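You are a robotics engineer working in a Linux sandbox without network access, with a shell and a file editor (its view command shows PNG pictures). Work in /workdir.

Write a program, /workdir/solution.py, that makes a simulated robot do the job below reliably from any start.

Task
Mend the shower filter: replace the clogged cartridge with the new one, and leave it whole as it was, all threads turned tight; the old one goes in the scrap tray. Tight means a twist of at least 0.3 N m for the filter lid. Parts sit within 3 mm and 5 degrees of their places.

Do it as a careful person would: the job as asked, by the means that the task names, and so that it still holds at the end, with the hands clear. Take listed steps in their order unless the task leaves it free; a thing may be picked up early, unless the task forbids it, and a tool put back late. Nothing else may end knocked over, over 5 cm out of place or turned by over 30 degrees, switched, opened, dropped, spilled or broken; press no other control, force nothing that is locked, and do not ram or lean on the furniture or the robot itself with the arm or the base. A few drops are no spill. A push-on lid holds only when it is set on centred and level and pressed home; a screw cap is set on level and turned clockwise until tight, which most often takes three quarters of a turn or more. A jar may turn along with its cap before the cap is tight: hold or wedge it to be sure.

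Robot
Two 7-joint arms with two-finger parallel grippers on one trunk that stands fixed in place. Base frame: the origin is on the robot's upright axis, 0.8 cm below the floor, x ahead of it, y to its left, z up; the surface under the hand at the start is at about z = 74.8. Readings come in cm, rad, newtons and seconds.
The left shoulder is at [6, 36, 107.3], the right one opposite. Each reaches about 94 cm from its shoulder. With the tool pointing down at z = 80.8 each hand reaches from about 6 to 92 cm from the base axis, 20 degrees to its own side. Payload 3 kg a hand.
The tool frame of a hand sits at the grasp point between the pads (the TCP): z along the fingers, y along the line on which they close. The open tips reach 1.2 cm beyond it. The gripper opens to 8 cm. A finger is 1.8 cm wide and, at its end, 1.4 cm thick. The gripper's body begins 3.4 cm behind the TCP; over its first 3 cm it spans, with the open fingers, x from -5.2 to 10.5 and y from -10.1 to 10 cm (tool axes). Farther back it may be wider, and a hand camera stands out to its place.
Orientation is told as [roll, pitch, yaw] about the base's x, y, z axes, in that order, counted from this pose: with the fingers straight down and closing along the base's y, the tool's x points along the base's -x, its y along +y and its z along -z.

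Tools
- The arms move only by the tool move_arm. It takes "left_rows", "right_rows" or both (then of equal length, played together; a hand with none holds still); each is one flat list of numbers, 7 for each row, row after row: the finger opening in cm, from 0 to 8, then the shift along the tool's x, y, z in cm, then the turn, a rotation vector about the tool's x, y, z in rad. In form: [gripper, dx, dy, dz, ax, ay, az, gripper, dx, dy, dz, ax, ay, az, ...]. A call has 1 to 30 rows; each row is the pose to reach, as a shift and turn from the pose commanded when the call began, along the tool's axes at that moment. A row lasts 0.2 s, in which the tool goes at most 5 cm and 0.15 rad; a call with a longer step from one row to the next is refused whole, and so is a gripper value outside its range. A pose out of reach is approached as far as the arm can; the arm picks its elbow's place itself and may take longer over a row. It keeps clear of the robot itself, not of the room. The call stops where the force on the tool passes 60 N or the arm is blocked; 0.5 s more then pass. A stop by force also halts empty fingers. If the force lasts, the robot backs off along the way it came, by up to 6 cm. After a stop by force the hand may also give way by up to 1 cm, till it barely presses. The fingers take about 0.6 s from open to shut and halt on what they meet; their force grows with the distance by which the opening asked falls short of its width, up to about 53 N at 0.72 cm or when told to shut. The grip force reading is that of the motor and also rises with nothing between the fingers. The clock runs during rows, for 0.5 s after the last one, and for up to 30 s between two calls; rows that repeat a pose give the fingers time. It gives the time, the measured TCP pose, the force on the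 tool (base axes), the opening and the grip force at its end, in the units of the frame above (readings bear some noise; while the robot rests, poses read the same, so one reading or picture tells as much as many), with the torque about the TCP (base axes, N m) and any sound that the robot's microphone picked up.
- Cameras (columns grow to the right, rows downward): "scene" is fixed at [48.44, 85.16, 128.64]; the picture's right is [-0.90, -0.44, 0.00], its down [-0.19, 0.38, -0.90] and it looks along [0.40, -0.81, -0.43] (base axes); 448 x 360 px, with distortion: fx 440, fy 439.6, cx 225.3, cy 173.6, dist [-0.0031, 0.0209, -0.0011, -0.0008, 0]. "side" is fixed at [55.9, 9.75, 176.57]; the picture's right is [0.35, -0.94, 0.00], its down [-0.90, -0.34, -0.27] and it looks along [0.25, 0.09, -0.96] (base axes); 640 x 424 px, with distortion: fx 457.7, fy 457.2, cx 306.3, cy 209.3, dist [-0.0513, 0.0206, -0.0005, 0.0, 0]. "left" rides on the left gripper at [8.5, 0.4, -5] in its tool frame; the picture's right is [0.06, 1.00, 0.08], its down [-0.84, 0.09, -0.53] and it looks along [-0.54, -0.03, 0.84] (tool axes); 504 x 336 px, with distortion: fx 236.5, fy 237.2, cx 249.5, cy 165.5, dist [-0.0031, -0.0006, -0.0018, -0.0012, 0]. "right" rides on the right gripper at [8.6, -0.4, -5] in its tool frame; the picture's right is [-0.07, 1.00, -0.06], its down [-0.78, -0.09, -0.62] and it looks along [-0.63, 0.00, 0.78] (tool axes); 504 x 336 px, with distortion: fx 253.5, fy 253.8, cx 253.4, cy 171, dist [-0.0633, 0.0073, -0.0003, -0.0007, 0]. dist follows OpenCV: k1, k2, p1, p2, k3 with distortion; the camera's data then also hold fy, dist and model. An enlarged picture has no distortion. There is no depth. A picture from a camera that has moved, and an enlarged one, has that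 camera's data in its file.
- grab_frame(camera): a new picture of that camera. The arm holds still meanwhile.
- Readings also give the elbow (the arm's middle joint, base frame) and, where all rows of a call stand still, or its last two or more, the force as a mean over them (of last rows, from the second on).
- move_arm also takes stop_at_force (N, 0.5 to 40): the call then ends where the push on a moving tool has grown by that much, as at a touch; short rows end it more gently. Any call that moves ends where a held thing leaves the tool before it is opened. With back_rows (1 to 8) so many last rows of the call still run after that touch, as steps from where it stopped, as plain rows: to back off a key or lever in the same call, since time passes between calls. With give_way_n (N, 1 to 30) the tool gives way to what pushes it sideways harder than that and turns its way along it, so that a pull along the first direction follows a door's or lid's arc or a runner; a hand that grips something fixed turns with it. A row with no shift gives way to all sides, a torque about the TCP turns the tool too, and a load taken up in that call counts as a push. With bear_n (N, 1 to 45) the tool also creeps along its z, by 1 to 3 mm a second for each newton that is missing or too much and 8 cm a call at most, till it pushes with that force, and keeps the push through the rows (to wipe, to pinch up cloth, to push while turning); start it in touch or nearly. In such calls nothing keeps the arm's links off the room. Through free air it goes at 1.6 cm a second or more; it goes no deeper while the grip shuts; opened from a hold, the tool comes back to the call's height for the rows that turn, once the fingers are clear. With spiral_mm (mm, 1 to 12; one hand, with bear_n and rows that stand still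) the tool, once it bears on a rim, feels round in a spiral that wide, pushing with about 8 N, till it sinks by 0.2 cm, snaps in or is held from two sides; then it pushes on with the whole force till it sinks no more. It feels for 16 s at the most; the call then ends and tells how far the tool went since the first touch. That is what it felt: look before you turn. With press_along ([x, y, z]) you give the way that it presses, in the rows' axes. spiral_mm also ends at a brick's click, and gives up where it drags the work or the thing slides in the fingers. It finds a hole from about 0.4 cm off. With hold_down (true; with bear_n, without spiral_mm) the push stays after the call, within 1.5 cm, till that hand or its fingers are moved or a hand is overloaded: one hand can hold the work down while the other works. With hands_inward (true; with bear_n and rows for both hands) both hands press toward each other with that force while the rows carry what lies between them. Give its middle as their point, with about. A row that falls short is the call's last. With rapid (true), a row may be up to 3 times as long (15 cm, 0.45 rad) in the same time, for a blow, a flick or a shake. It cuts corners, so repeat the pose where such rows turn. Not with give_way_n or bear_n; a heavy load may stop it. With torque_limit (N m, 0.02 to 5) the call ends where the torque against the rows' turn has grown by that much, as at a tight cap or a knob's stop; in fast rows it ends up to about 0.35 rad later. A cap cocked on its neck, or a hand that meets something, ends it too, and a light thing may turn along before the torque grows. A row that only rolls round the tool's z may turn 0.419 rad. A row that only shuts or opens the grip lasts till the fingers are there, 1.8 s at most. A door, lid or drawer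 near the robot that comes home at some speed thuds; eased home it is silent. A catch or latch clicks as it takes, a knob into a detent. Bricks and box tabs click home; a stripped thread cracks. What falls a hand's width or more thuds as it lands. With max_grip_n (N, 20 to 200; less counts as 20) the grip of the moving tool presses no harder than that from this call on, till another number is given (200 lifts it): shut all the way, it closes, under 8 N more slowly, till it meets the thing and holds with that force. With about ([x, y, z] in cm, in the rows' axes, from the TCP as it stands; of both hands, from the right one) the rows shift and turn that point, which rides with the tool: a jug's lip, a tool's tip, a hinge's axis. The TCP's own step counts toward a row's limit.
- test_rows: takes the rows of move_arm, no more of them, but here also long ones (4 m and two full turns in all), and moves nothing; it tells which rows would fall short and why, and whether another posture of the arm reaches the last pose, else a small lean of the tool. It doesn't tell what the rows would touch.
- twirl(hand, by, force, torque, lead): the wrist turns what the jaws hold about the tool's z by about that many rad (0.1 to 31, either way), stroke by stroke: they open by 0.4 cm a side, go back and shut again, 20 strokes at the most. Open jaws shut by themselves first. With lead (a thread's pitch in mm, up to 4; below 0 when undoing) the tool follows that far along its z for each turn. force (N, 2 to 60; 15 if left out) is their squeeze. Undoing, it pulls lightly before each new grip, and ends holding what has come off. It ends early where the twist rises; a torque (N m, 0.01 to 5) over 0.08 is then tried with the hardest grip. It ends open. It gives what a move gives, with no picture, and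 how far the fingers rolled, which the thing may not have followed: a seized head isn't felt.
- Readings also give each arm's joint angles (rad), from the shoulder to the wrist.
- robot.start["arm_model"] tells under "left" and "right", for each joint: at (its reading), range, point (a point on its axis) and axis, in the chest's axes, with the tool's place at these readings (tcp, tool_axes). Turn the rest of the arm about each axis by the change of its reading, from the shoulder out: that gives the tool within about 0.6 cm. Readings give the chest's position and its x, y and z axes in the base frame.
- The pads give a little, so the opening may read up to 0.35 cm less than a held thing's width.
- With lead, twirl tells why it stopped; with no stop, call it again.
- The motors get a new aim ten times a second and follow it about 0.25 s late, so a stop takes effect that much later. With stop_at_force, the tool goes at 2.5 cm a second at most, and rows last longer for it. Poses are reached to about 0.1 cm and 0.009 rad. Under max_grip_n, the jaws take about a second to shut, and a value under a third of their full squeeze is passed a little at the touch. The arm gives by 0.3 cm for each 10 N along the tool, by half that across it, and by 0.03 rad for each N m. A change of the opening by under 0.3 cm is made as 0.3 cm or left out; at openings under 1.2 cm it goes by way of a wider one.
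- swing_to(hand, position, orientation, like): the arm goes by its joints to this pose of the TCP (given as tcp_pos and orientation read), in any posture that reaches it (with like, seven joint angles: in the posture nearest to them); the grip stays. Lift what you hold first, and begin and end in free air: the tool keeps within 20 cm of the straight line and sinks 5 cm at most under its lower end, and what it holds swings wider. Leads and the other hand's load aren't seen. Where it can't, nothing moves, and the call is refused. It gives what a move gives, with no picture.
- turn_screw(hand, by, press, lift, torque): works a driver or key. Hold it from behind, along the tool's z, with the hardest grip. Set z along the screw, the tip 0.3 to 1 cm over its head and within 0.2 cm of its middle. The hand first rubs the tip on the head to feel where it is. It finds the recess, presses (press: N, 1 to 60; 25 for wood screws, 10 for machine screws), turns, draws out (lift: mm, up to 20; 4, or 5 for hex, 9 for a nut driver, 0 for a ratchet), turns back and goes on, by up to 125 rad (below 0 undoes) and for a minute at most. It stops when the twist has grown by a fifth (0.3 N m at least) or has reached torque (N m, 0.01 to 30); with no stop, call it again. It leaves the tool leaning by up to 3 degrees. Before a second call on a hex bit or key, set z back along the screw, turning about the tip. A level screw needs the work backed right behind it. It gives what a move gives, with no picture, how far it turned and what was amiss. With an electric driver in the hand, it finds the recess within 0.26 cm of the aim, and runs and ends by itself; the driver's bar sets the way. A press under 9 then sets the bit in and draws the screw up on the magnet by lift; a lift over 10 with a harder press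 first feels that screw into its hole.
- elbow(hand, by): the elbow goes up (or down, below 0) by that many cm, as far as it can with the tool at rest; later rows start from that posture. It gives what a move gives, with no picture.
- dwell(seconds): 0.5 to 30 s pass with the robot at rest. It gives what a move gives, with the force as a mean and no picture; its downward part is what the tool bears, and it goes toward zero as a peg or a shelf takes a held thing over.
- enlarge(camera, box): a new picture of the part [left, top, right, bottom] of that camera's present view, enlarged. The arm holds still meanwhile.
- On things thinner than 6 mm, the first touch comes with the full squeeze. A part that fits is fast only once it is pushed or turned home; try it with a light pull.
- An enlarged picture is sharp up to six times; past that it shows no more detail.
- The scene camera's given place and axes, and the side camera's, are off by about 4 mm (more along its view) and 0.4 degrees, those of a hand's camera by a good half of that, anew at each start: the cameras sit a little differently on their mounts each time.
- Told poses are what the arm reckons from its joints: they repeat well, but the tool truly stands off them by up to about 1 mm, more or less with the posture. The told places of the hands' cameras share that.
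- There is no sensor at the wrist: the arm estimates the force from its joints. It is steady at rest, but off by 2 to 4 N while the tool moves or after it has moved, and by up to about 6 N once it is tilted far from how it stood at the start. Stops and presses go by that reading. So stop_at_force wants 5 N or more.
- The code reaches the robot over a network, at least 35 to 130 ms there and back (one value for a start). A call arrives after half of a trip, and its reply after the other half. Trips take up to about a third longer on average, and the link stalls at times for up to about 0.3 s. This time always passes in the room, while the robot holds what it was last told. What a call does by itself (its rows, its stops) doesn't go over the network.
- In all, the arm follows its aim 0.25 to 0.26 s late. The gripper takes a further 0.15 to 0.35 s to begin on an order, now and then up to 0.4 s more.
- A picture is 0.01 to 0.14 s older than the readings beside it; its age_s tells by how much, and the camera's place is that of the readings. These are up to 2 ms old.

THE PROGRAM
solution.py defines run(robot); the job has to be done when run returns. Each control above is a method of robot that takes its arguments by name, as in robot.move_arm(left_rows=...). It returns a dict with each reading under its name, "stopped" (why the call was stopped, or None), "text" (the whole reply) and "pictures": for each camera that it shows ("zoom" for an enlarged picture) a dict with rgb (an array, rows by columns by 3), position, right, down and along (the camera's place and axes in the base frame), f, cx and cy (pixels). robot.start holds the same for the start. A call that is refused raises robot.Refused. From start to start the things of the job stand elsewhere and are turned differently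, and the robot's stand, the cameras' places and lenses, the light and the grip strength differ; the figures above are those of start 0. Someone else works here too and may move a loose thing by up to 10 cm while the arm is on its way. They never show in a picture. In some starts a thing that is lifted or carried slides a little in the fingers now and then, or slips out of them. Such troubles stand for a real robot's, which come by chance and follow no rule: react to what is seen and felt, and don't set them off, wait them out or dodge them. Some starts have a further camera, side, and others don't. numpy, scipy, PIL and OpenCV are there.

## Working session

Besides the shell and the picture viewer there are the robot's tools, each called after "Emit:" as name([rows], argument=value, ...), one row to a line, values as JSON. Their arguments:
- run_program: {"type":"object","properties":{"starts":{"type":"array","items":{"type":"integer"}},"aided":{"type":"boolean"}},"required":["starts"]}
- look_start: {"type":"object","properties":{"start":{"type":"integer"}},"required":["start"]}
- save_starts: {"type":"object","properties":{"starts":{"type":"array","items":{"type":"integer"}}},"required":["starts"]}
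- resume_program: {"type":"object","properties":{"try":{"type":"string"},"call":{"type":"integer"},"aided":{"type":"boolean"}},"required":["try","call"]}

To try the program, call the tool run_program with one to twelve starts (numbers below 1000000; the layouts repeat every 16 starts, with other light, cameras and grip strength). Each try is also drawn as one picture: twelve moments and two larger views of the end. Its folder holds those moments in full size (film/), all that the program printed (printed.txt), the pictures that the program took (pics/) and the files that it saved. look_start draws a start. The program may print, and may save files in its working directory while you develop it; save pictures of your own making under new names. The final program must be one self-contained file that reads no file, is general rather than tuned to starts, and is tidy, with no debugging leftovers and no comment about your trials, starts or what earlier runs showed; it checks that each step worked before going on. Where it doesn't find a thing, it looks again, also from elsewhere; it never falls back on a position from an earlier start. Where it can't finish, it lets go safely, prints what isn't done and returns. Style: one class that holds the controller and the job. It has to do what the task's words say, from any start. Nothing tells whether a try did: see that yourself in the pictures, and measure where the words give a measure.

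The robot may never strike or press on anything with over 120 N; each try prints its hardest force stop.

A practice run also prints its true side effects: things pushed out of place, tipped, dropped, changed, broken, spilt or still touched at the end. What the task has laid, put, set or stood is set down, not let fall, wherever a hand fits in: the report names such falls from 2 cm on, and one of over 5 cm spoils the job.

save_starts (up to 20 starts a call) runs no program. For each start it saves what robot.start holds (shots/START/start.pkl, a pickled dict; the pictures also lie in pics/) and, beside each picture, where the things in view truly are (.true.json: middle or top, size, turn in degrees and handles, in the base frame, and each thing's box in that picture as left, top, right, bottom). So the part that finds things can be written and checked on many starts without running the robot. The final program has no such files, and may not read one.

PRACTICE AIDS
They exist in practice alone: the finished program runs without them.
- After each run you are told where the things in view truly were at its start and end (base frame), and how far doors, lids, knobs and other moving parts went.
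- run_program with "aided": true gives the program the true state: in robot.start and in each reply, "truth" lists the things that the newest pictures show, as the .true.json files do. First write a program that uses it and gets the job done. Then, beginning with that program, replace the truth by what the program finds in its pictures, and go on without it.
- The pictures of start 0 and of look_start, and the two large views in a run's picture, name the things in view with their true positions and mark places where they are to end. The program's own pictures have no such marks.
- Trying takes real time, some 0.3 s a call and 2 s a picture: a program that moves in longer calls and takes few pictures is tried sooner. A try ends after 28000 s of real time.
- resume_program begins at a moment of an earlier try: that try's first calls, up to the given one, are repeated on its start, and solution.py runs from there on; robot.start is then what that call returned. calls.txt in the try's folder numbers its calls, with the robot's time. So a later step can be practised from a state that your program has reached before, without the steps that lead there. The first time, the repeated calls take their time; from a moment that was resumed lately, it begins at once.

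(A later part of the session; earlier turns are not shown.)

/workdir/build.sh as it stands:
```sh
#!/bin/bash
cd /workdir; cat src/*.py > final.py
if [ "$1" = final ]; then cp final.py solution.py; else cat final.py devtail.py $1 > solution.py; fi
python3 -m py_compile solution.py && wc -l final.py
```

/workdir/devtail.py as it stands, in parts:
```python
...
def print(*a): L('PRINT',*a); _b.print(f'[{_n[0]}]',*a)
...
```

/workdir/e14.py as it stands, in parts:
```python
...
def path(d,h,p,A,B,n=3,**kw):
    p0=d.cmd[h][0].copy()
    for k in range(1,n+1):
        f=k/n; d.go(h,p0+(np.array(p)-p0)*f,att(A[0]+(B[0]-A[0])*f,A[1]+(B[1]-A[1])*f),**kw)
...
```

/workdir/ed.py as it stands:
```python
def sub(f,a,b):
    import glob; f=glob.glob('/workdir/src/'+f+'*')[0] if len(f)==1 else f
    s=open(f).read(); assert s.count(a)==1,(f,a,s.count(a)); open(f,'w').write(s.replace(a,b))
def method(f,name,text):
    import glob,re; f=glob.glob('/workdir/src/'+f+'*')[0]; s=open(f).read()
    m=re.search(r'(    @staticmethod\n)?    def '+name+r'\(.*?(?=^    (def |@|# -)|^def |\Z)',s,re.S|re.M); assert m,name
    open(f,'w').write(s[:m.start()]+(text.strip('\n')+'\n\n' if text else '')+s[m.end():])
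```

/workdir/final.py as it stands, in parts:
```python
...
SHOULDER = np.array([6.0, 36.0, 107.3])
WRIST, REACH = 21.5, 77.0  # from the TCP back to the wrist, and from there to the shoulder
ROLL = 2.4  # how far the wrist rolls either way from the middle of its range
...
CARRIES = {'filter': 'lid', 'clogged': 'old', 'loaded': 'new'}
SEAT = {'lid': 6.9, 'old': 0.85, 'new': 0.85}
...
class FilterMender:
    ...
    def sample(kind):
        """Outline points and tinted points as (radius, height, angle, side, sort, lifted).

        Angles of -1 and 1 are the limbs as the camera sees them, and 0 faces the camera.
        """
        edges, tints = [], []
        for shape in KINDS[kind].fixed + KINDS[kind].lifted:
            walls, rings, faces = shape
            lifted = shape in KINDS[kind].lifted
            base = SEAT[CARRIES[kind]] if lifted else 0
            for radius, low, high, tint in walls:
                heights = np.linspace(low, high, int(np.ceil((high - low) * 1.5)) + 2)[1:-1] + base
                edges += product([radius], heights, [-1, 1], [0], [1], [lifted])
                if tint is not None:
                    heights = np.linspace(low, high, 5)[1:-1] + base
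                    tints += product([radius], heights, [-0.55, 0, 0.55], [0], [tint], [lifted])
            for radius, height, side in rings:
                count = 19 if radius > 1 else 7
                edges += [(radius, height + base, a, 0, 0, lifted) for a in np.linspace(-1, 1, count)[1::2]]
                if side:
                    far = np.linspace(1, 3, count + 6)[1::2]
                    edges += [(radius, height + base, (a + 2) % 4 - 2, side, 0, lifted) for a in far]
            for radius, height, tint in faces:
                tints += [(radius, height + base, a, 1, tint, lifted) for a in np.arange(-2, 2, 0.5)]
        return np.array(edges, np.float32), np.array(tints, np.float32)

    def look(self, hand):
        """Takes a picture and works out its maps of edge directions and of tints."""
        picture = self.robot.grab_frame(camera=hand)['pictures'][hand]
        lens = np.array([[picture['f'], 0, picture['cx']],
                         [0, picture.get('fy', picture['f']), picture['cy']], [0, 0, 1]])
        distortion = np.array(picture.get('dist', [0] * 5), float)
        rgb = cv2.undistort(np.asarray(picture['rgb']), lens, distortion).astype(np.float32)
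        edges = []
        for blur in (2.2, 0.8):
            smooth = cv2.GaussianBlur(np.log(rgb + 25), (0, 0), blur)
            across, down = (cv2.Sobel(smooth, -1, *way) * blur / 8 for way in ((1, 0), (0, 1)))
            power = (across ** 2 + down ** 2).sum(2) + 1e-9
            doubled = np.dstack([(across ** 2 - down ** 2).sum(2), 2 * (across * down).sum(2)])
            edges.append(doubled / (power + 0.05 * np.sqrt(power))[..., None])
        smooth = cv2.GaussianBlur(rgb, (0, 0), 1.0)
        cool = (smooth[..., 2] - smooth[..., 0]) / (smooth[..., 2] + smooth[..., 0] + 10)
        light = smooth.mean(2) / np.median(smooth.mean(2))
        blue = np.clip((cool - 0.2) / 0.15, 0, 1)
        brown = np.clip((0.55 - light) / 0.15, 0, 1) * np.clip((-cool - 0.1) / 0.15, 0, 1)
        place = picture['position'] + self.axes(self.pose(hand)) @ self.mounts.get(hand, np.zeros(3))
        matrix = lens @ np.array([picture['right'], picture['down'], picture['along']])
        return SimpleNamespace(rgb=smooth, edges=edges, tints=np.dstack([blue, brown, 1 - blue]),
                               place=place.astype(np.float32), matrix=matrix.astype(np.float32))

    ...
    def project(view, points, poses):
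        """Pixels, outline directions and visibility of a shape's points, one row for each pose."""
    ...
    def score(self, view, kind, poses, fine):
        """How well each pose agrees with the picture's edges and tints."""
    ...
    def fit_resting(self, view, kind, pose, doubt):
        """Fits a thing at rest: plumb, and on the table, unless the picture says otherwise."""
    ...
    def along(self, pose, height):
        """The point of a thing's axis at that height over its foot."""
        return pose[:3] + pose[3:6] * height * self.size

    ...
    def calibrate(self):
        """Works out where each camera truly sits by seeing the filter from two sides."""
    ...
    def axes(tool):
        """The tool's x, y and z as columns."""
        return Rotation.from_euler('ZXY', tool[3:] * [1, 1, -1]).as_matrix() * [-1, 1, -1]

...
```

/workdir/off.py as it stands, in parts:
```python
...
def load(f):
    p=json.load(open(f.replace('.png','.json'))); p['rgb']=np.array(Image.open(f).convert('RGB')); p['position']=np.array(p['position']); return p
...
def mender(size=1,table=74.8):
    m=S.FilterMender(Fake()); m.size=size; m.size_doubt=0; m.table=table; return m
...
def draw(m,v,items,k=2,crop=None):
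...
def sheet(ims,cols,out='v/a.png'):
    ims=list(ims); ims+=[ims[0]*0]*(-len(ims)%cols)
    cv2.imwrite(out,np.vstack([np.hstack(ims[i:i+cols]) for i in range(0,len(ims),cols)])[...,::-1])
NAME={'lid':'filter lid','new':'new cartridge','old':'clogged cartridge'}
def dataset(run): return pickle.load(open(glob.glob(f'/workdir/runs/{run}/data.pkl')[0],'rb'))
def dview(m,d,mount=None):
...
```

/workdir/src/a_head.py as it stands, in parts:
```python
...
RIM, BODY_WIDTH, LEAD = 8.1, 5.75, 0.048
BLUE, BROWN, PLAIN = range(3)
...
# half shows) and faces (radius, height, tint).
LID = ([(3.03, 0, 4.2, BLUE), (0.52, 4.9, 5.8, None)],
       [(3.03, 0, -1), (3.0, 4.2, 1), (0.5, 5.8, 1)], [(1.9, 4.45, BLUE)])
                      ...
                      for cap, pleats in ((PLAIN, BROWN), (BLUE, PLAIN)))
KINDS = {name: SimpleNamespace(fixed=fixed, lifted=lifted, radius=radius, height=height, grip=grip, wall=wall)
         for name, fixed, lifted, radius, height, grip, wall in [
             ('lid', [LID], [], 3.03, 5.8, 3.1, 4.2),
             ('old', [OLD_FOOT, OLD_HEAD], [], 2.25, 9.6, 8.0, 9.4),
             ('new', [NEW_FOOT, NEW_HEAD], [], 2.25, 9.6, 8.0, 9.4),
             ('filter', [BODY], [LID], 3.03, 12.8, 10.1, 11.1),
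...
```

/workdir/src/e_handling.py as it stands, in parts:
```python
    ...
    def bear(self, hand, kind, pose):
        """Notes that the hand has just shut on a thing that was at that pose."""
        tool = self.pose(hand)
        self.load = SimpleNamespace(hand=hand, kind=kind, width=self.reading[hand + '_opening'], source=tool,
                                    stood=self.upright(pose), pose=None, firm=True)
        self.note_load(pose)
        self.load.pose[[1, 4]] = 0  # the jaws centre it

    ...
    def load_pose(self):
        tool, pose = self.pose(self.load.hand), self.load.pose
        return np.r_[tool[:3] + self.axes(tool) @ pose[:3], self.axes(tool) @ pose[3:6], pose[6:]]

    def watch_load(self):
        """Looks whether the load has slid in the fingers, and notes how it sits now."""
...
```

View /workdir/v/a.png

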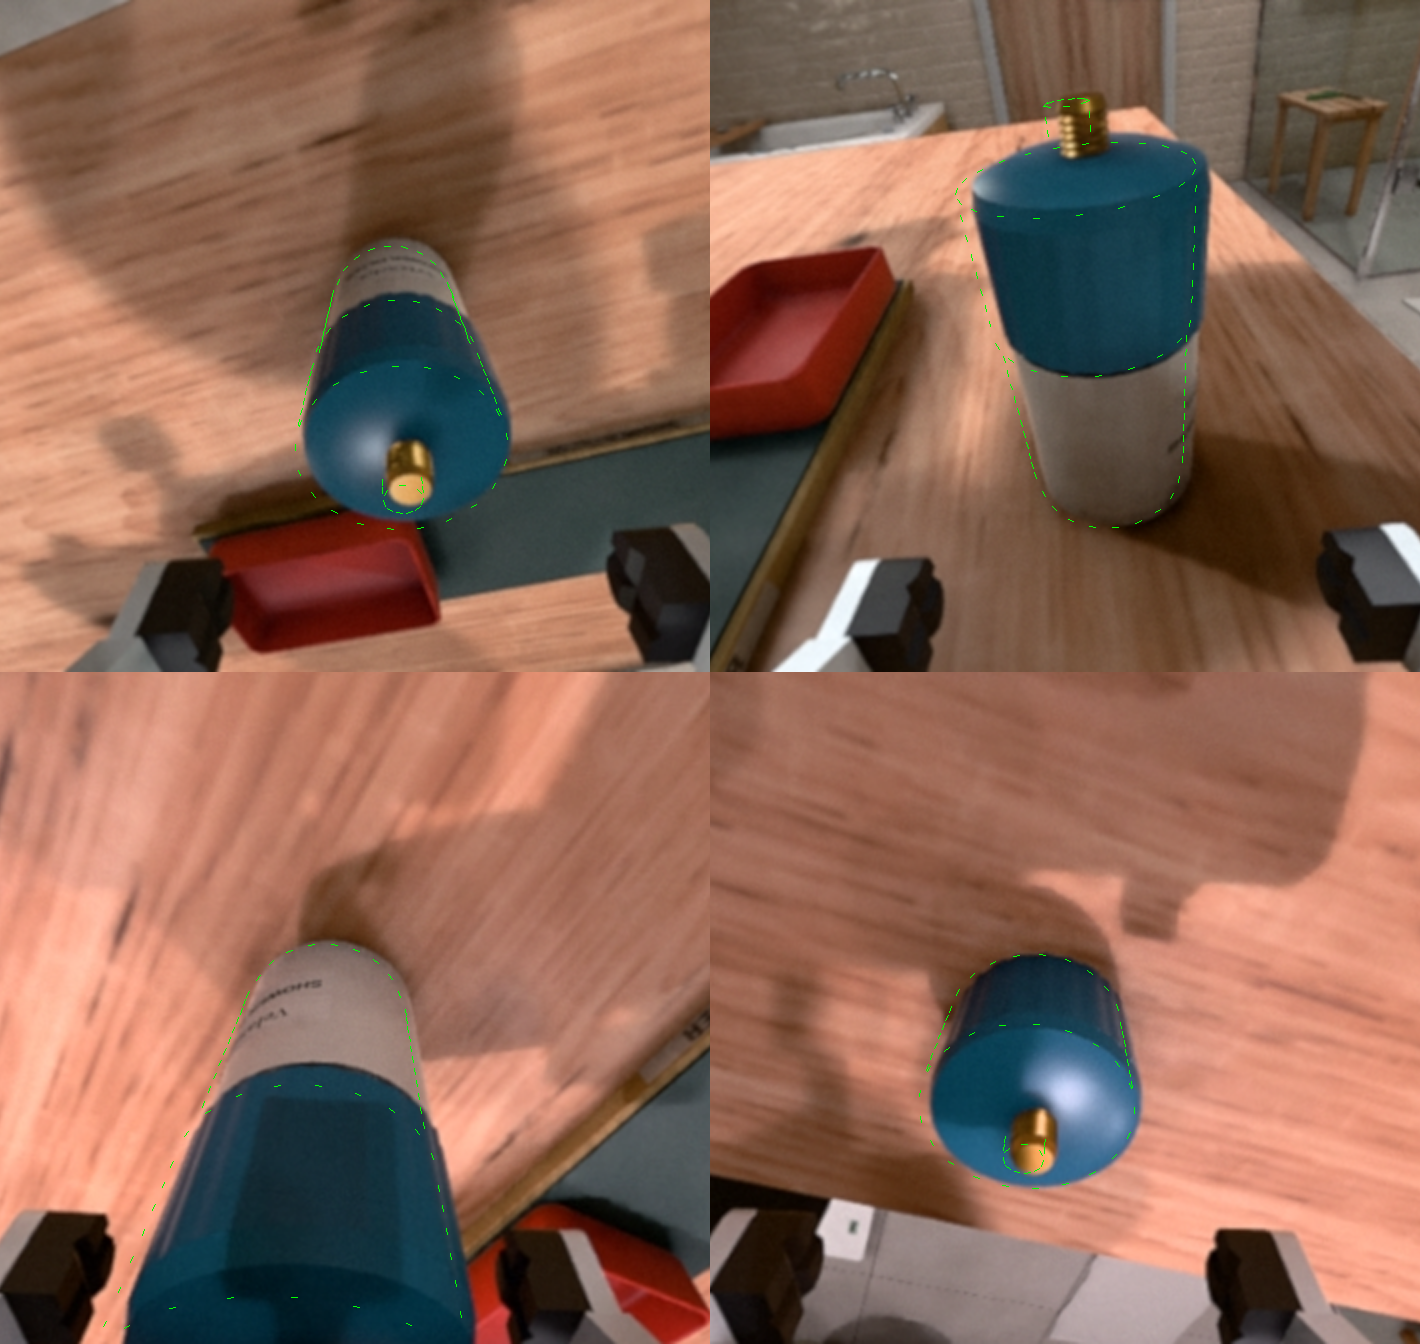

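```bash
cd /workdir && cat > joint1.py <<'EOF'
from off import *
from scipy.spatial.transform import Rotation as R
np.set_printoptions(precision=3,suppress=True,linewidth=200)
out={}
for run in ['020_start0','021_start1','021_start3','021_start4','021_start8']:
    D=dataset(run); m=mender(); t=D[-1]['truth']
    s0=np.mean([t['new cartridge']['size'][2]/9.6,t['filter housing']['size'][2]/8.1])
    print(run,{k:v['size'] for k,v in t.items() if 'leaf' not in k and 'board' not in k},s0,D[-1]['size'])
    for hand in ('left','right'):
        items=[]
        for d in D:
            if d['hand']!=hand: continue
            for k,pr,p,c in d['fits'][:1]:
                tt=d['truth'].get(NAME.get(k,'filter housing'))
                if p is None or tt['tilt']>0 or tt['n']!=d['n'] or not -1<p[7]<4 or np.linalg.norm(p[:3]-pr[:3])>2: continue
                items.append((dview(m,d,np.zeros(3)),m.axes(d['tool']),k,p.copy(),d))
        def f(x):
            tot=0
            for v,A,k,p,d in items:
                w=SimpleNamespace(**v.__dict__); w.place=np.float32(v.place+A@x[:3]); w.matrix=np.float32(v.matrix@R.from_rotvec(A@x[3:6]).as_matrix())
                q=p.copy(); q[6]=s0+x[6]
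                if k in S.CARRIES: q[7]=(d['truth'][NAME[S.CARRIES[k]]]['foot_top_z'][0]-p[2])/q[6]-S.SEAT[S.CARRIES[k]]
                tot+=m.score(w,k,q,fine)[0]
            return tot/len(items)
        sd=np.array([.25,.25,.25,.004,.004,.004,.003]); mean=np.zeros(7); C=np.eye(7); rng=np.random.default_rng(0)
        for it in range(14):
            fine=it>3
            X=rng.multivariate_normal(mean,C,80); y=np.array([f(x*sd) for x in X])-0.001*(X**2).sum(1)
            b=X[np.argsort(-y)[:14]]; C=.3*C+.7*(b-mean).T@(b-mean)/len(b); mean=b.mean(0)
        print(' ',hand,len(items),mean*sd,f(mean*sd)); out[run,hand]=np.r_[(mean*sd)[:6],s0+(mean*sd)[6]]
pickle.dump(out,open('mounts1.pkl','wb'))
EOF
time python3 joint1.py
```

```text
020_start0 {'new cartridge': [4.5, 4.5, 9.6], 'filter lid': [6.1, 6.1, 5.8], 'scrap tray': [13.1, 9.3, 3.1], 'filter housing': [5.8, 5.8, 8.1], 'clogged cartridge': [4.5, 4.5, 9.6]} 1.0 1.0033003300330035
  left 11 [-0.071 -0.017  0.067 -0.002 -0.002  0.004  0.002] 0.725008578584998
  right 6 [-0.027  0.027  0.138  0.001  0.008 -0.001 -0.001] 0.7244760030682696
021_start1 {'new cartridge': [4.4, 4.4, 9.3], 'filter lid': [5.9, 5.9, 5.7], 'scrap tray': [13.0, 8.6, 2.8], 'filter housing': [5.7, 5.7, 7.9], 'clogged cartridge': [4.4, 4.4, 9.3]} 0.9720293209876545 0.9653465346534653
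  left 24 [-0.196 -0.21   0.007  0.     0.002  0.003 -0.001] 0.7045989081277066
  right 15 [ 0.018 -0.18   0.001  0.001  0.006 -0.    -0.001] 0.6299320159328518
021_start3 {'new cartridge': [4.0, 4.0, 8.5], 'filter lid': [5.4, 5.4, 5.2], 'scrap tray': [13.4, 8.5, 2.8], 'filter housing': [5.2, 5.2, 7.2], 'clogged cartridge': [4.0, 4.0, 8.5]} 0.8871527777777779 0.8712871287128714
  left 26 [ 0.037  0.022 -0.098 -0.003  0.001  0.    -0.002] 0.7987250405892449
  right 23 [ 0.07   0.149  0.164  0.002  0.006 -0.001  0.   ] 0.7011639363028961
021_start4 {'new cartridge': [4.5, 4.5, 9.6], 'filter lid': [6.1, 6.1, 5.8], 'scrap tray': [12.1, 9.1, 2.8], 'filter housing': [5.8, 5.8, 8.1], 'clogged cartridge': [4.5, 4.5, 9.6]} 1.0 1.00990099009901
  left 12 [ 0.063  0.067 -0.154 -0.001  0.004  0.002 -0.   ] 0.7982829053979369
  right 6 [ 0.28   0.126  0.11  -0.005  0.008 -0.001 -0.001] 0.7574936008320653
021_start8 {'new cartridge': [4.0, 4.0, 8.6], 'filter lid': [5.5, 5.5, 5.3], 'scrap tray': [13.3, 8.3, 3.0], 'filter housing': [5.3, 5.3, 7.3], 'clogged cartridge': [4.0, 4.0, 8.6]} 0.898533950617284 0.8861386138613863
  left 14 [-0.11  -0.09   0.382  0.002  0.004 -0.     0.001] 0.6298726003587927
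  right 28 [ 0.131 -0.05  -0.218 -0.002  0.008  0.    -0.001] 0.6734656695995016
real	0m36.718s
user	0m36.847s
sys	0m0.379s
```

```bash
cd /workdir && cat > joint2.py <<'EOF'
from off import *
from scipy.spatial.transform import Rotation as R
from scipy.optimize import least_squares
np.set_printoptions(precision=3,suppress=True,linewidth=200)
M=pickle.load(open('mounts1.pkl','rb')); m=mender()
# feature: name -> (part, sort, r, h (or lo,hi), angles)
near=np.linspace(-.85,.85,13); far=(np.linspace(1.15,2.85,13)+2)%4-2
FE={'lidwall':('lid',1,3.03,(.4,3.6)),'lidfoot':('lid',0,3.03,0,near),'lidtopN':('lid',0,3.0,4.2,near),'lidtopF':('lid',0,3.0,4.2,far),
    'knobwall':('lid',1,.52,(5.0,5.6)),'knobtopN':('lid',0,.5,5.8,near[::2]),'knobtopF':('lid',0,.5,5.8,far[::2]),'knobfoot':('lid',0,.52,4.6,near[::2]),
    'bodywall':('h',1,2.9,(.6,6.0)),'bodyfoot':('h',0,2.8,.05,near),'shoulder':('n',0,2.9,6.9,near),'neckfoot':('n',0,2.6,6.9,near),'rimO':('n',0,2.58,8.1,near),'rimI':('n',0,2.36,8.1,near),
    'rimOF':('m',0,2.58,8.1,far),'rimIF':('m',0,2.36,8.1,far),
    'capN':('c',0,2.25,8.85,near),'captopN':('c',0,2.24,9.42,near),'captopF':('c',0,2.24,9.42,far),'hole':('c',0,.6,9.6,np.r_[near[::2],far[::2]]),
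    'pleats':('f',1,2.17,(1.2,8.0)),'footcap':('f',0,2.25,.75,near),'foot':('f',0,2.24,.18,near)}
PARTS={'lid':['lid'],'filter':['h','lid'],'old':['c','f'],'new':['c','f'],'clogged':['h','n','c'],'loaded':['h','n','c'],'housing':['h','n','m'],'flank':['h','n']}
names=list(FE); shape0=np.array([[FE[n][2],FE[n][3] if FE[n][1]==0 else 0] for n in names],float)
keys=list(M); runs=sorted({k[0] for k in keys}); items=[]
for run in runs:
    for d in dataset(run):
        done=set()
        for k,pr,p,c in d['fits']:
            tt=d['truth'].get(NAME.get(k,'filter housing'))
            if k in done or p is None or tt['tilt']>0 or tt['n']!=d['n'] or not -1<p[7]<4 or np.linalg.norm(p[:3]-pr[:3])>2 or (c=='find' and done): continue
            if k=='housing' or (k=='filter' and p[7]>1.5): continue
            done.add(k); v=dview(m,d,np.zeros(3)); v.g=cv2.GaussianBlur(v.raw.astype(np.float32),(0,0),.7); v.edges=v.tints=v.rgb=None
            for part in PARTS[k]:
                nm='filter housing' if part in'hnm' else NAME[S.CARRIES.get(k,k)]; t=d['truth'][nm]
                items.append((v,m.axes(d['tool']),keys.index((run,d['hand'])),runs.index(run),part,np.r_[t['centre'][:2],t['foot_top_z'][0],0,0,1,1,0],d))
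def pts(n,sh):
    f=FE[n]; r,h=sh[names.index(n)]
    if f[1]: return np.array([(r,z,a,0,1,0) for z in np.linspace(*f[3],6) for a in(-1,1)])
    return np.array([(r,h,a,1 if abs(a)>1 else 0,0,0) for a in f[4]])
def unpack(x): return x[:6*len(keys)].reshape(-1,6),x[6*len(keys):6*len(keys)+len(runs)],x[6*len(keys)+len(runs):].reshape(-1,2)
x0=np.r_[np.concatenate([M[k][:6] for k in keys]),[(M[r,'left'][6]+M[r,'right'][6])/2 for r in runs],shape0.ravel()]
def proj(x):
    mo,sz,sh=unpack(x); out=[]; P={part:np.vstack([pts(n,sh) for n in names if FE[n][0]==part]) for part in('lid',*'hnmcf')}
    for v,A,ki,ri,part,p,d in items:
        w=SimpleNamespace(place=v.place+A@mo[ki,:3],matrix=v.matrix@R.from_rotvec(A@mo[ki,3:]).as_matrix()); q=p.copy(); q[6]=sz[ri]
        out.append(np.array([a[0] for a in m.project(w,P[part],q[None])],float))
    return out
lab=np.concatenate([[names.index(n) for n in names if FE[n][0]==it[4] for _ in pts(n,shape0)] for it in items])
x=x0.copy(); prior=np.r_[np.zeros(6*len(keys)),x0[6*len(keys):]]; sd=np.r_[np.tile([.25]*3+[.004]*3,len(keys)),[.002]*len(runs),[.1]*shape0.size]
for it,W in enumerate((4,3,2.5,2)):
    T=[];N=[];Wt=[]
    for (X,Y,dx,dy,seen),item in zip(proj(x),items):
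        n=np.c_[-dy,dx]/np.hypot(dx,dy)[:,None]; ts=np.arange(-W-.5,W+.51,.25)
        prof=cv2.remap(item[0].g,np.float32(X[:,None]+n[:,:1]*ts),np.float32(Y[:,None]+n[:,1:]*ts),cv2.INTER_CUBIC)
        g=np.linalg.norm(prof[:,4:]-prof[:,:-4],axis=2); j=g.argmax(1); ok=(j>0)&(j<g.shape[1]-1)&(g.max(1)>5)&(seen>0)&(X>8)&(X<496)&(Y>8)&(Y<328)
        T.append(np.c_[X,Y]+n*ts[j+2][:,None]); N.append(n); Wt.append(ok)
    T,N,Wt=map(np.concatenate,(T,N,Wt))
    def res(x): return np.r_[(((np.hstack(proj(x))[:2].T-T)*N).sum(1))[Wt],3*(x-prior)/sd]
    x=least_squares(res,x,loss='soft_l1',f_scale=1,x_scale=sd,max_nfev=3,diff_step=None).x
    r=res(x)[:Wt.sum()]; print(it,Wt.mean(),np.abs(r).mean())
mo,sz,sh=unpack(x)
for k,a in zip(keys,mo): print(k,a)
print(sz)
for i,n in enumerate(names): print('%10s'%n,shape0[i],sh[i],(lab==i).sum(),'found %.2f'%Wt[lab==i].mean(),'res %.2f'%np.abs(r[lab[Wt]==i]).mean())
pickle.dump({k:np.r_[a,sz[runs.index(k[0])]] for k,a in zip(keys,mo)},open('mounts2.pkl','wb'))
EOF
time python3 joint2.py 2>&1 | grep -v Warn
```

```text
  for i,n in enumerate(names): print('%10s'%n,shape0[i],sh[i],(lab==i).sum(),'found %.2f'%Wt[lab==i].mean(),'res %.2f'%np.abs(r[lab[Wt]==i]).mean())
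  ret = ret.dtype.type(ret / rcount)
0 0.79345241386938 1.0541972579625731
1 0.7796825747940054 0.8432109521287449
2 0.7773046507769729 0.739773522228226
3 0.7531936072554333 0.6379578942502483
('020_start0', 'left') [-0.092 -0.04   0.112 -0.001 -0.003  0.006]
('020_start0', 'right') [-0.04   0.042  0.102 -0.001  0.003  0.   ]
('021_start1', 'left') [-0.2   -0.24   0.058  0.001  0.001  0.006]
('021_start1', 'right') [-0.001 -0.206  0.138  0.001  0.008  0.001]
('021_start3', 'left') [ 0.033 -0.021 -0.078 -0.003  0.001  0.005]
('021_start3', 'right') [-0.057  0.12   0.237  0.004  0.003  0.   ]
('021_start4', 'left') [ 0.021  0.082 -0.187 -0.001  0.003 -0.   ]
('021_start4', 'right') [ 0.139  0.068  0.062 -0.002 -0.    -0.001]
('021_start8', 'left') [-0.131 -0.107  0.423  0.002  0.004  0.001]
('021_start8', 'right') [ 0.042 -0.067 -0.253 -0.004  0.003  0.004]
[1.002 0.971 0.884 0.999 0.9  ]
   lidwall [3.03 0.  ] [3.03 0.  ] 1452 found 0.91 res 0.69
   lidfoot [3.03 0.  ] [ 3.001 -0.066] 1573 found 0.93 res 0.65
   lidtopN [3.  4.2] [2.943 4.275] 1573 found 0.70 res 0.66
   lidtopF [3.  4.2] [2.888 4.264] 1573 found 0.68 res 0.64
  knobwall [0.52 0.  ] [ 0.594 -0.   ] 1452 found 0.54 res 0.69
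  knobtopN [0.5 5.8] [0.558 5.854] 847 found 0.44 res 0.70
  knobtopF [0.5 5.8] [0.518 5.813] 847 found 0.50 res 0.65
  knobfoot [0.52 4.6 ] [0.589 4.631] 847 found 0.73 res 0.70
  bodywall [2.9 0. ] [2.922 0.   ] 1368 found 0.90 res 0.61
  bodyfoot [2.8  0.05] [2.914 0.195] 1482 found 0.96 res 0.49
  shoulder [2.9 6.9] [2.915 6.913] 312 found 0.87 res 0.48
  neckfoot [2.6 6.9] [2.91  6.906] 312 found 0.86 res 0.50
      rimO [2.58 8.1 ] [2.455 8.173] 312 found 0.93 res 0.54
      rimI [2.36 8.1 ] [2.427 8.111] 312 found 0.96 res 0.52
     rimOF [2.58 8.1 ] [2.58 8.1 ] 0 found nan res nan
     rimIF [2.36 8.1 ] [2.36 8.1 ] 0 found nan res nan
      capN [2.25 8.85] [2.224 8.746] 611 found 0.80 res 0.73
   captopN [2.24 9.42] [2.33  9.443] 611 found 0.63 res 0.77
   captopF [2.24 9.42] [2.078 9.572] 611 found 0.62 res 0.60
      hole [0.6 9.6] [0.61  9.601] 658 found 0.73 res 0.53
    pleats [2.17 0.  ] [ 2.164 -0.   ] 420 found 0.90 res 0.69
   footcap [2.25 0.75] [2.122 0.703] 455 found 0.64 res 0.98
      foot [2.24 0.18] [2.153 0.002] 455 found 0.63 res 0.67
real	0m36.560s
user	0m37.844s
sys	0m1.055s
```

```bash
cd /workdir && cat >> off.py <<'EOF'
from scipy.spatial.transform import Rotation as R
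def tview(m,run,d,rot=True):
    x=pickle.load(open('/workdir/mounts2.pkl','rb'))[run,d['hand']]; v=dview(m,d,x[:3]); m.size=x[6]
    if rot: v.matrix=np.float32(v.matrix@R.from_rotvec(m.axes(d['tool'])@x[3:6]).as_matrix())
    return v
def tpose(m,d,k):
    t=d['truth'][NAME.get(k,'filter housing')]; p=np.r_[t['centre'][:2],t['foot_top_z'][0],0,0,1,m.size,0]
    if k in S.CARRIES: p[7]=(d['truth'][NAME[S.CARRIES[k]]]['foot_top_z'][0]-p[2])/m.size-S.SEAT[S.CARRIES[k]]
    return p
EOF
python3 - <<'EOF'
import sys; sys.path.insert(0,'/workdir')
from off import *
run='021_start1'; D=dataset(run); m=mender()
ims=[]
for i,k in ((21,'clogged'),(26,'new'),(29,'flank'),(31,'loaded'),(28,'new'),(35,'flank')):
    d=D[i]; v=tview(m,run,d)
    ims.append(draw(m,v,[(k,tpose(m,d,k))],k=3,crop=520))
sheet(ims,3)
EOF
```

```text
(no output)
```

View /workdir/v/a.png

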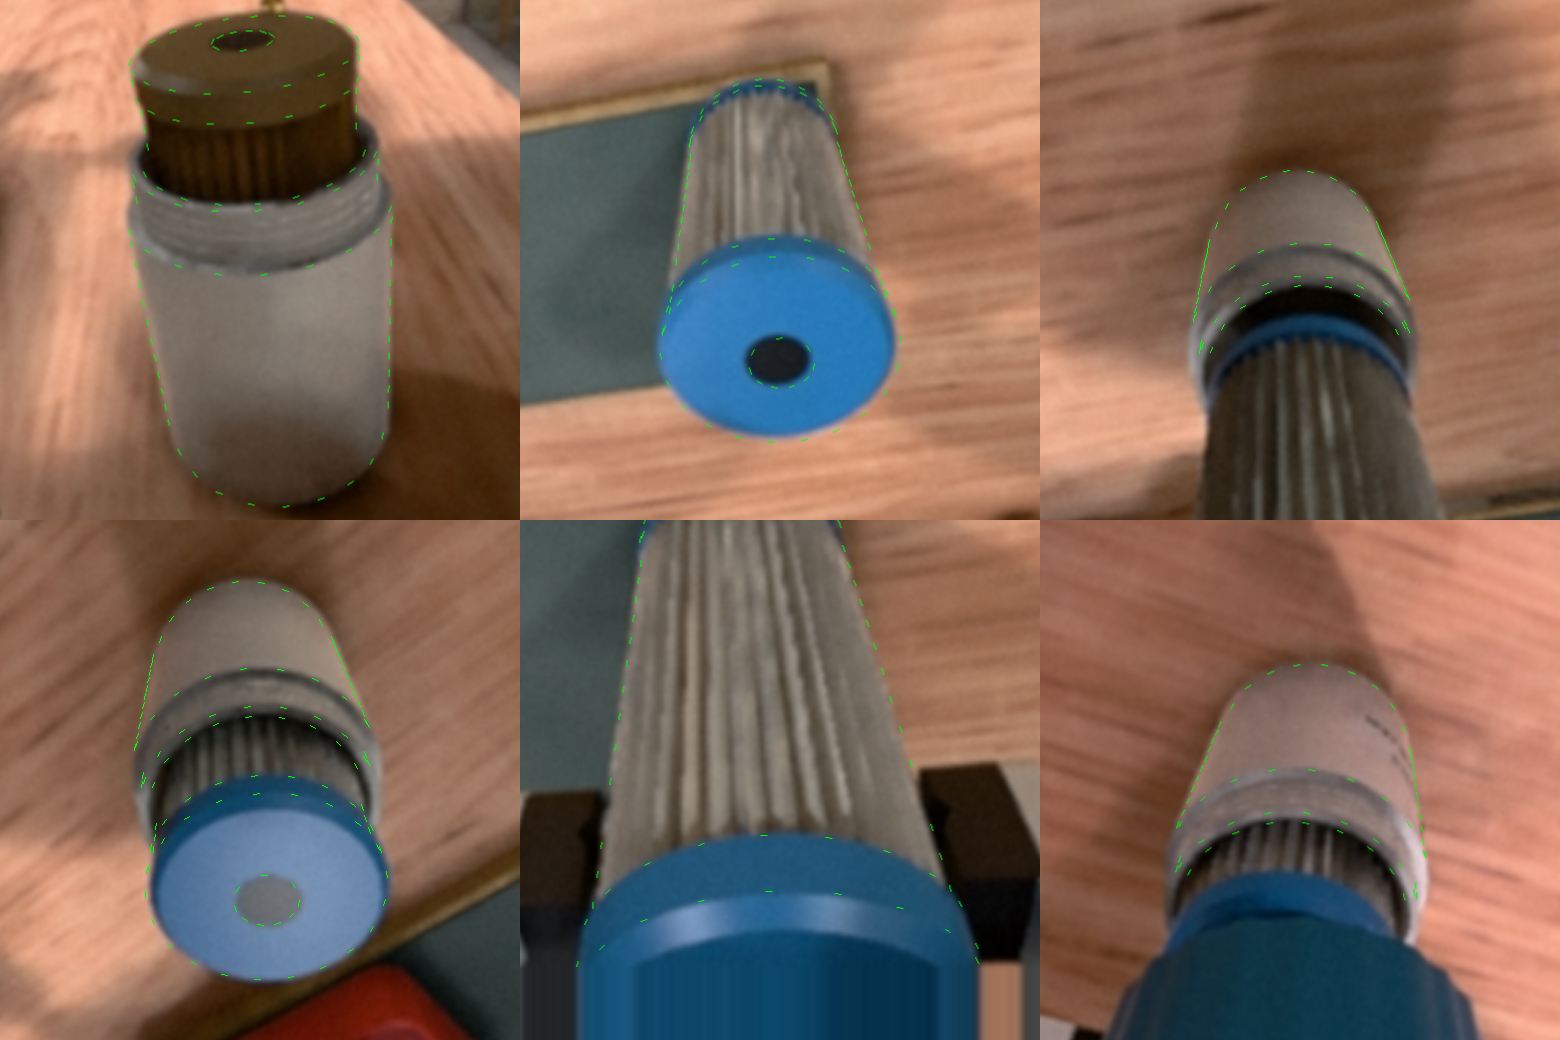

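```bash
cd /workdir && python3 - <<'EOF'
from ed import *
s=open('src/a_head.py').read()
a=s.index('LID = (['); b=s.index('KINDS = {')
s=s[:a]+'''LID = ([(3.03, 0, 4.0, BLUE), (0.59, 4.7, 5.8, PLAIN)],
       [(3.02, 0, -1), (2.91, 4.26, 1), (0.54, 5.83, 1)], [(2.2, 4.4, BLUE)])
BODY = ([(2.92, 0.2, 6.9, PLAIN)], [(2.91, 0.2, -1)], [])
NECK = ([(2.72, 7.0, RIM, PLAIN)], [(2.91, 6.9, 0), (2.42, RIM, 0)], [])
MOUTH = ([(2.72, 7.0, RIM, PLAIN)], [(2.91, 6.9, 0), (2.42, RIM, 1)], [(1.4, RIM, PLAIN)])
OLD_HEAD, NEW_HEAD = (([(2.25, 8.8, 9.4, cap), (2.16, 7.3, 8.8, pleats)],
                       [(2.25, 8.8, 0), (2.08, 9.6, 1), (0.61, 9.6, 1)], [(1.4, 9.6, cap)])
                      for cap, pleats in ((PLAIN, BROWN), (BLUE, PLAIN)))
OLD_FOOT, NEW_FOOT = (([(2.25, 0.2, 0.8, cap), (2.16, 0.8, 7.3, pleats)],
                       [(2.14, 0.8, 0), (2.24, 0.18, -1)], [])
                      for cap, pleats in ((PLAIN, BROWN), (BLUE, PLAIN)))
'''+s[b:]
open('src/a_head.py','w').write(s)
sub('b','''                if tint is not None:
                    heights = np.linspace(low, high, 5)[1:-1] + base
                    tints += product([radius], heights, [-0.55, 0, 0.55], [0], [tint], [lifted])
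''','''                heights = np.linspace(low, high, 5)[1:-1] + base
                tints += product([radius], heights, [-0.55, 0, 0.55], [0], [tint], [lifted])
''')
EOF
./build.sh
cat >> off.py <<'EOF'
def at(m,d):
    """puts the offline mender at the moment of a logged picture"""
    p=dict(d['pic']); p['rgb']=cv2.imdecode(p['rgb'],1); p['position']=np.array(p['position'],float); m.robot.pic=p
    t=d['tool']; m.reading=dict(m.reading); m.reading[d['hand']+'_tcp_pos']=t[:3]; m.reading[d['hand']+'_opening']=d['jaws']
    m.reading[d['hand']+'_orientation']=R.from_euler('ZXY',t[3:]*[1,1,-1]).as_euler('xyz')
def calibrated(run,D):
    i=next(i for i,d in enumerate(D) if d['mount'] is not None); M=pickle.load(open('/workdir/mounts2.pkl','rb'))
    m=mender(D[i]['size'],D[i]['table']); seq=iter(D[i-4:i]); m.things['filter']=tpose(m,D[i-4],'filter')
    m.travel=lambda hand,goal: at(m,next(seq)); return m,M
EOF
cat > replay.py <<'EOF'
from off import *
import sys
np.set_printoptions(precision=2,suppress=True,linewidth=200,floatmode='fixed')
rng=np.random.default_rng(1); rows={}
for run in sys.argv[1:] or ['020_start0','021_start1','021_start3','021_start4','021_start8']:
    D=dataset(run); m,M=calibrated(run,D); m.size=M[run,'left'][6]; m.calibrate()
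    print(run,'size',m.size,*[(m.mounts[h]-M[run,h][:3]) for h in S.SIDE])
    for i,d in enumerate(D):
        if d['mount'] is None: continue
        done=set()
        for k,pr,p,c in d['fits']:
            tt=d['truth'].get(NAME.get(k,'filter housing'))
            if k in done or c=='find' or tt['tilt']>0 or tt['n']!=d['n'] or np.linalg.norm(p[:3]-pr[:3])>2: continue
            done.add(k); at(m,d); t=tpose(m,d,k); pr=t+np.r_[rng.normal(size=3)*.12,0,0,0,0,rng.normal()*.1*(k in S.CARRIES)]
            if c=='watch_load':
                m.bear(d['hand'],k,t+(pr-t)/2)
                try: v=m.watch_load()
                except RuntimeError as e: print(run,i,e)
                q=m.load_pose(); sc=m.score(m.look(d['hand']),k,q,True)[0]; m.load=None
            else: q,sc=m.fit_resting(m.look(d['hand']),k,pr,.4)
            near=np.linalg.norm(m.along(t,S.KINDS[k].grip)-d['tool'][:3])<2.5
            rows.setdefault((k,c[:8],'near' if near else 'side' if d['tool'][5]<-1 else 'far'),[]).append((run[-6:],i,np.r_[(q-t)[:3],np.hypot(*q[3:5]),(q-t)[7],sc]))
for key in sorted(rows):
    E=np.array([r[2] for r in rows[key]]); j=np.abs(E[:,:5]*[1,1,1,5,1]).max(1).argmax()
    print('%-28s'%' '.join(key),'n%2d'%len(E),'max',np.abs(E[:,:5]).max(0),'score %.2f-%.2f'%(E[:,5].min(),E[:,5].max()),rows[key][j][:2])
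EOF
time python3 replay.py
```

```text
1051 final.py
020_start0 size 1.0015435666873937 [-0.06  0.00 -0.30] [ 0.07  0.00 -0.22]
021_start1 size 0.9712706600854417 [-0.05  0.07 -0.52] [ 0.01  0.07 -0.21]
021_start1 18 the lid is not to be seen in the hand
021_start1 19 the lid is not to be seen in the hand
021_start1 34 the lid is not to be seen in the hand
021_start1 35 the lid is not to be seen in the hand
021_start3 size 0.8838421305005844 [-0.06  0.07  0.05] [-0.02  0.01  0.04]
021_start4 size 0.9989360819473557 [ 0.04 -0.04 -0.18] [ 0.01  0.08 -0.20]
021_start8 size 0.8998792096813689 [-0.01 -0.01 -0.10] [-0.07  0.06 -0.02]
clogged confirm side         n 3 max [0.06 0.11 0.03 0.00 0.02] score 0.87-0.93 ('start1', 21)
filter close_fi far          n 3 max [0.13 0.07 0.03 0.00 0.13] score 0.76-0.90 ('start3', 60)
filter confirm far           n 8 max [0.08 0.08 0.13 0.00 0.28] score 0.73-0.93 ('start1', 15)
filter confirm near          n17 max [0.24 0.39 0.13 0.00 0.44] score 0.23-0.87 ('start1', 17)
filter confirm side          n 8 max [0.11 0.25 0.13 0.00 0.17] score 0.66-0.90 ('start1', 14)
filter watch_lo near         n 6 max [0.05 0.09 0.12 0.00 0.17] score 0.56-0.89 ('start1', 41)
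flank <genexpr far           n 5 max [0.16 0.10 0.67 0.00 0.00] score 0.94-1.06 ('start1', 18)
flank put_on far             n 7 max [0.51 0.08 0.94 0.00 0.00] score 0.85-1.01 ('start3', 29)
lid confirm far              n 4 max [0.23 0.18 0.03 0.00 0.00] score 0.78-0.94 ('start1', 32)
lid confirm near             n 8 max [0.25 0.27 0.57 0.13 0.00] score 0.25-0.75 ('start3', 56)
lid watch_lo near            n16 max [0.37 0.26 0.58 0.14 0.00] score 0.19-0.75 ('start3', 18)
loaded confirm far           n 3 max [0.08 0.06 0.03 0.00 0.21] score 0.69-0.85 ('start1', 31)
loaded confirm near          n 1 max [0.12 0.06 0.01 0.00 0.17] score 0.64-0.64 ('start1', 30)
new confirm far              n 3 max [0.09 0.08 0.10 0.00 0.00] score 0.72-0.94 ('start3', 26)
new confirm near             n 3 max [0.13 0.05 0.10 0.00 0.00] score 0.64-0.95 ('start8', 27)
new watch_lo near            n10 max [2.43 0.71 0.31 0.30 0.00] score 0.49-0.93 ('start8', 31)
old confirm near             n 3 max [0.13 0.26 0.34 0.00 0.00] score 0.66-0.88 ('start1', 24)
old discard_ far             n 3 max [0.26 0.10 0.42 0.00 0.00] score 0.86-0.96 ('start1', 25)
old watch_lo near            n 5 max [0.08 1.41 0.81 0.17 0.00] score 0.57-0.95 ('start8', 22)
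real	0m12.487s
user	0m12.494s
sys	0m0.458s
```

```bash
cd /workdir && python3 - <<'EOF'
from ed import *
sub('b','''        for blur in (2.2, 0.8):
            smooth = cv2.GaussianBlur(np.log(rgb + 25), (0, 0), blur)
            across, down = (cv2.Sobel(smooth, -1, *way) * blur / 8 for way in ((1, 0), (0, 1)))
''','''        level = cv2.GaussianBlur(rgb.mean(2), (0, 0), 8)[..., None] + 25
        for blur, crest in ((2.2, 1), (0.9, 5)):
            smooth = cv2.GaussianBlur(rgb, (0, 0), blur)
            across, down = (cv2.Sobel(smooth, -1, *way) * blur / 8 / level for way in ((1, 0), (0, 1)))
''')
sub('b','''            edges.append(doubled / (power + 0.05 * np.sqrt(power))[..., None])
        smooth = cv2.GaussianBlur(rgb, (0, 0), 1.0)
''','''            power = cv2.dilate(power, np.ones((crest, crest)))
            edges.append(doubled / (power + 0.03 * np.sqrt(power))[..., None])
''')
EOF
./build.sh; python3 replay.py
```

```text
1052 final.py
020_start0 size 1.0015435666873937 [-0.08  0.01 -0.11] [ 0.05  0.00 -0.11]
021_start1 size 0.9712706600854417 [-0.10  0.06 -0.21] [ 0.01  0.07 -0.12]
021_start1 18 the lid is not to be seen in the hand
021_start1 19 the lid is not to be seen in the hand
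021_start1 34 the lid is not to be seen in the hand
021_start1 35 the lid is not to be seen in the hand
021_start3 size 0.8838421305005844 [-0.04  0.07 -0.01] [-0.03  0.01 -0.03]
021_start4 size 0.9989360819473557 [ 0.04 -0.03 -0.15] [ 0.01  0.07 -0.11]
021_start8 size 0.8998792096813689 [-0.02 -0.01 -0.05] [-0.04  0.04 -0.13]
021_start8 31 the new is not to be seen in the hand
clogged confirm side         n 3 max [0.10 0.13 0.03 0.00 0.03] score 0.76-0.82 ('start8', 21)
filter close_fi far          n 3 max [0.09 0.08 0.03 0.00 0.08] score 0.67-0.77 ('start3', 60)
filter confirm far           n 8 max [0.07 0.09 0.13 0.00 0.10] score 0.60-0.82 ('start4', 15)
filter confirm near          n17 max [0.32 0.19 0.55 0.10 0.46] score 0.24-0.75 ('start0', 25)
filter confirm side          n 8 max [0.10 0.12 0.13 0.00 0.13] score 0.55-0.80 ('start3', 59)
filter watch_lo near         n 6 max [0.06 0.07 0.08 0.00 0.12] score 0.50-0.77 ('start1', 41)
flank <genexpr far           n 5 max [0.07 0.09 0.13 0.00 0.00] score 0.81-0.90 ('start4', 18)
flank put_on far             n 7 max [0.38 0.08 0.73 0.00 0.00] score 0.69-0.90 ('start3', 29)
lid confirm far              n 4 max [0.10 0.12 0.03 0.00 0.00] score 0.67-0.81 ('start3', 55)
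lid confirm near             n 8 max [0.35 0.26 0.52 0.13 0.00] score 0.27-0.60 ('start3', 56)
lid watch_lo near            n16 max [0.36 0.22 0.55 0.13 0.00] score 0.12-0.60 ('start3', 57)
loaded confirm far           n 3 max [0.07 0.04 0.03 0.00 0.13] score 0.60-0.74 ('start1', 31)
loaded confirm near          n 1 max [0.07 0.07 0.01 0.00 0.11] score 0.56-0.56 ('start1', 30)
new confirm far              n 3 max [0.07 0.07 0.09 0.00 0.00] score 0.63-0.80 ('start1', 26)
new confirm near             n 3 max [0.06 0.06 0.07 0.00 0.00] score 0.53-0.79 ('start8', 27)
new watch_lo near            n10 max [2.03 0.61 0.22 0.31 0.00] score 0.24-0.75 ('start8', 32)
old confirm near             n 3 max [0.05 0.10 0.11 0.00 0.00] score 0.60-0.74 ('start1', 24)
old discard_ far             n 3 max [0.12 0.07 0.12 0.00 0.00] score 0.77-0.79 ('start8', 25)
old watch_lo near            n 5 max [0.07 1.34 0.51 0.14 0.00] score 0.46-0.81 ('start8', 22)
```

```bash
cd /workdir && cat > show.py <<'EOF'
from off import *
import sys
m=mender(); ims=[]
for a in sys.argv[1:]:
    r,i,k=a.split(','); run=('020_start' if r=='0' else '021_start')+r; d=dataset(run)[int(i)]; v=tview(m,run,d)
    print(a,d['n'],d['tool'].round(2),tpose(m,d,k).round(2),m.score(v,k,tpose(m,d,k),True),d['truth'][NAME.get(k,'filter housing')])
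    ims.append(draw(m,v,[(k,tpose(m,d,k))],k=1))
sheet(ims,3)
EOF
python3 show.py 1,18,lid 1,19,lid 3,56,lid 0,25,filter 8,31,new 8,32,new 8,22,old 3,29,flank 3,57,lid
```

```text
1,18,lid 110 [ 6.585e+01 -1.000e-02  8.825e+01  3.740e+00  0.000e+00 -0.000e+00] [65.8   0.   85.3   0.    0.    1.    0.97  0.  ] [0.24643697] {'name': 'filter lid', 'centre': [65.8, 0.0, 88.1], 'size': [5.9, 5.9, 5.7], 'yaw': 177.0, 'tilt': 0, 'foot_top_z': [85.3, 91.0], 'n': 110}
1,19,lid 113 [ 64.33 -20.07  79.06   3.47   0.     0.  ] [ 64.3  -20.1   76.1    0.     0.     1.     0.97   0.  ] [0.2930826] {'name': 'filter lid', 'centre': [64.3, -20.1, 79.0], 'size': [5.9, 5.9, 5.7], 'yaw': 161.0, 'tilt': 0, 'foot_top_z': [76.1, 81.8], 'n': 113}
3,56,lid 342 [ 6.284e+01 -1.980e+00  7.693e+01  1.940e+00  1.000e-02 -0.000e+00] [62.9  -2.   74.3   0.    0.    1.    0.88  0.  ] [0.33230168] {'name': 'filter lid', 'centre': [62.9, -2.0, 76.9], 'size': [5.4, 5.4, 5.2], 'yaw': 158.0, 'tilt': 0, 'foot_top_z': [74.3, 79.5], 'n': 342}
0,25,filter 124 [64.5   0.21 84.1  -1.04  0.   -0.  ] [64.5  0.2 74.8  0.   0.   1.   1.  -6.9] [0.13776098] {'name': 'filter housing', 'centre': [64.5, 0.2, 78.9], 'size': [5.8, 5.8, 8.1], 'yaw': -23.0, 'tilt': 0, 'foot_top_z': [74.8, 82.9], 'n': 124}
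8,31,new 204 [60.31  5.82 83.15 -0.3  -0.    0.12] [60.3  5.8 76.   0.   0.   1.   0.9  0. ] [0.30892645] {'name': 'new cartridge', 'centre': [60.3, 5.8, 80.3], 'size': [4.0, 4.0, 8.6], 'yaw': 64.0, 'tilt': 0, 'foot_top_z': [76.0, 84.7], 'n': 204}
8,32,new 208 [59.96  6.18 82.06 -0.3   0.    0.11] [59.9  6.2 74.9  0.   0.   1.   0.9  0. ] [0.31145566] {'name': 'new cartridge', 'centre': [59.9, 6.2, 79.3], 'size': [4.0, 4.0, 8.6], 'yaw': 64.0, 'tilt': 0, 'foot_top_z': [74.9, 83.6], 'n': 208}
8,22,old 129 [ 6.608e+01 -3.000e-02  8.628e+01  1.570e+00  0.000e+00  6.000e-01] [66.1  0.  78.1  0.   0.   1.   0.9  0. ] [0.33317067] {'name': 'clogged cartridge', 'centre': [66.1, 0.0, 82.4], 'size': [4.0, 4.0, 8.6], 'yaw': -62.0, 'tilt': 0, 'foot_top_z': [78.1, 86.7], 'n': 129}
3,29,flank 160 [ 6.565e+01  3.000e-02  8.943e+01 -6.000e-02 -0.000e+00  0.000e+00] [65.8   0.   74.3   0.    0.    1.    0.88  0.  ] [0.69837423] {'name': 'filter housing', 'centre': [65.8, 0.0, 77.9], 'size': [5.2, 5.2, 7.2], 'yaw': -48.0, 'tilt': 0, 'foot_top_z': [74.3, 81.5], 'n': 160}
3,57,lid 345 [ 6.291e+01 -2.000e+00  7.887e+01  1.940e+00  1.000e-02 -0.000e+00] [62.9  -2.   76.2   0.    0.    1.    0.88  0.  ] [0.30446242] {'name': 'filter lid', 'centre': [62.9, -2.0, 78.8], 'size': [5.4, 5.4, 5.2], 'yaw': 157.0, 'tilt': 0, 'foot_top_z': [76.2, 81.4], 'n': 345}
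```

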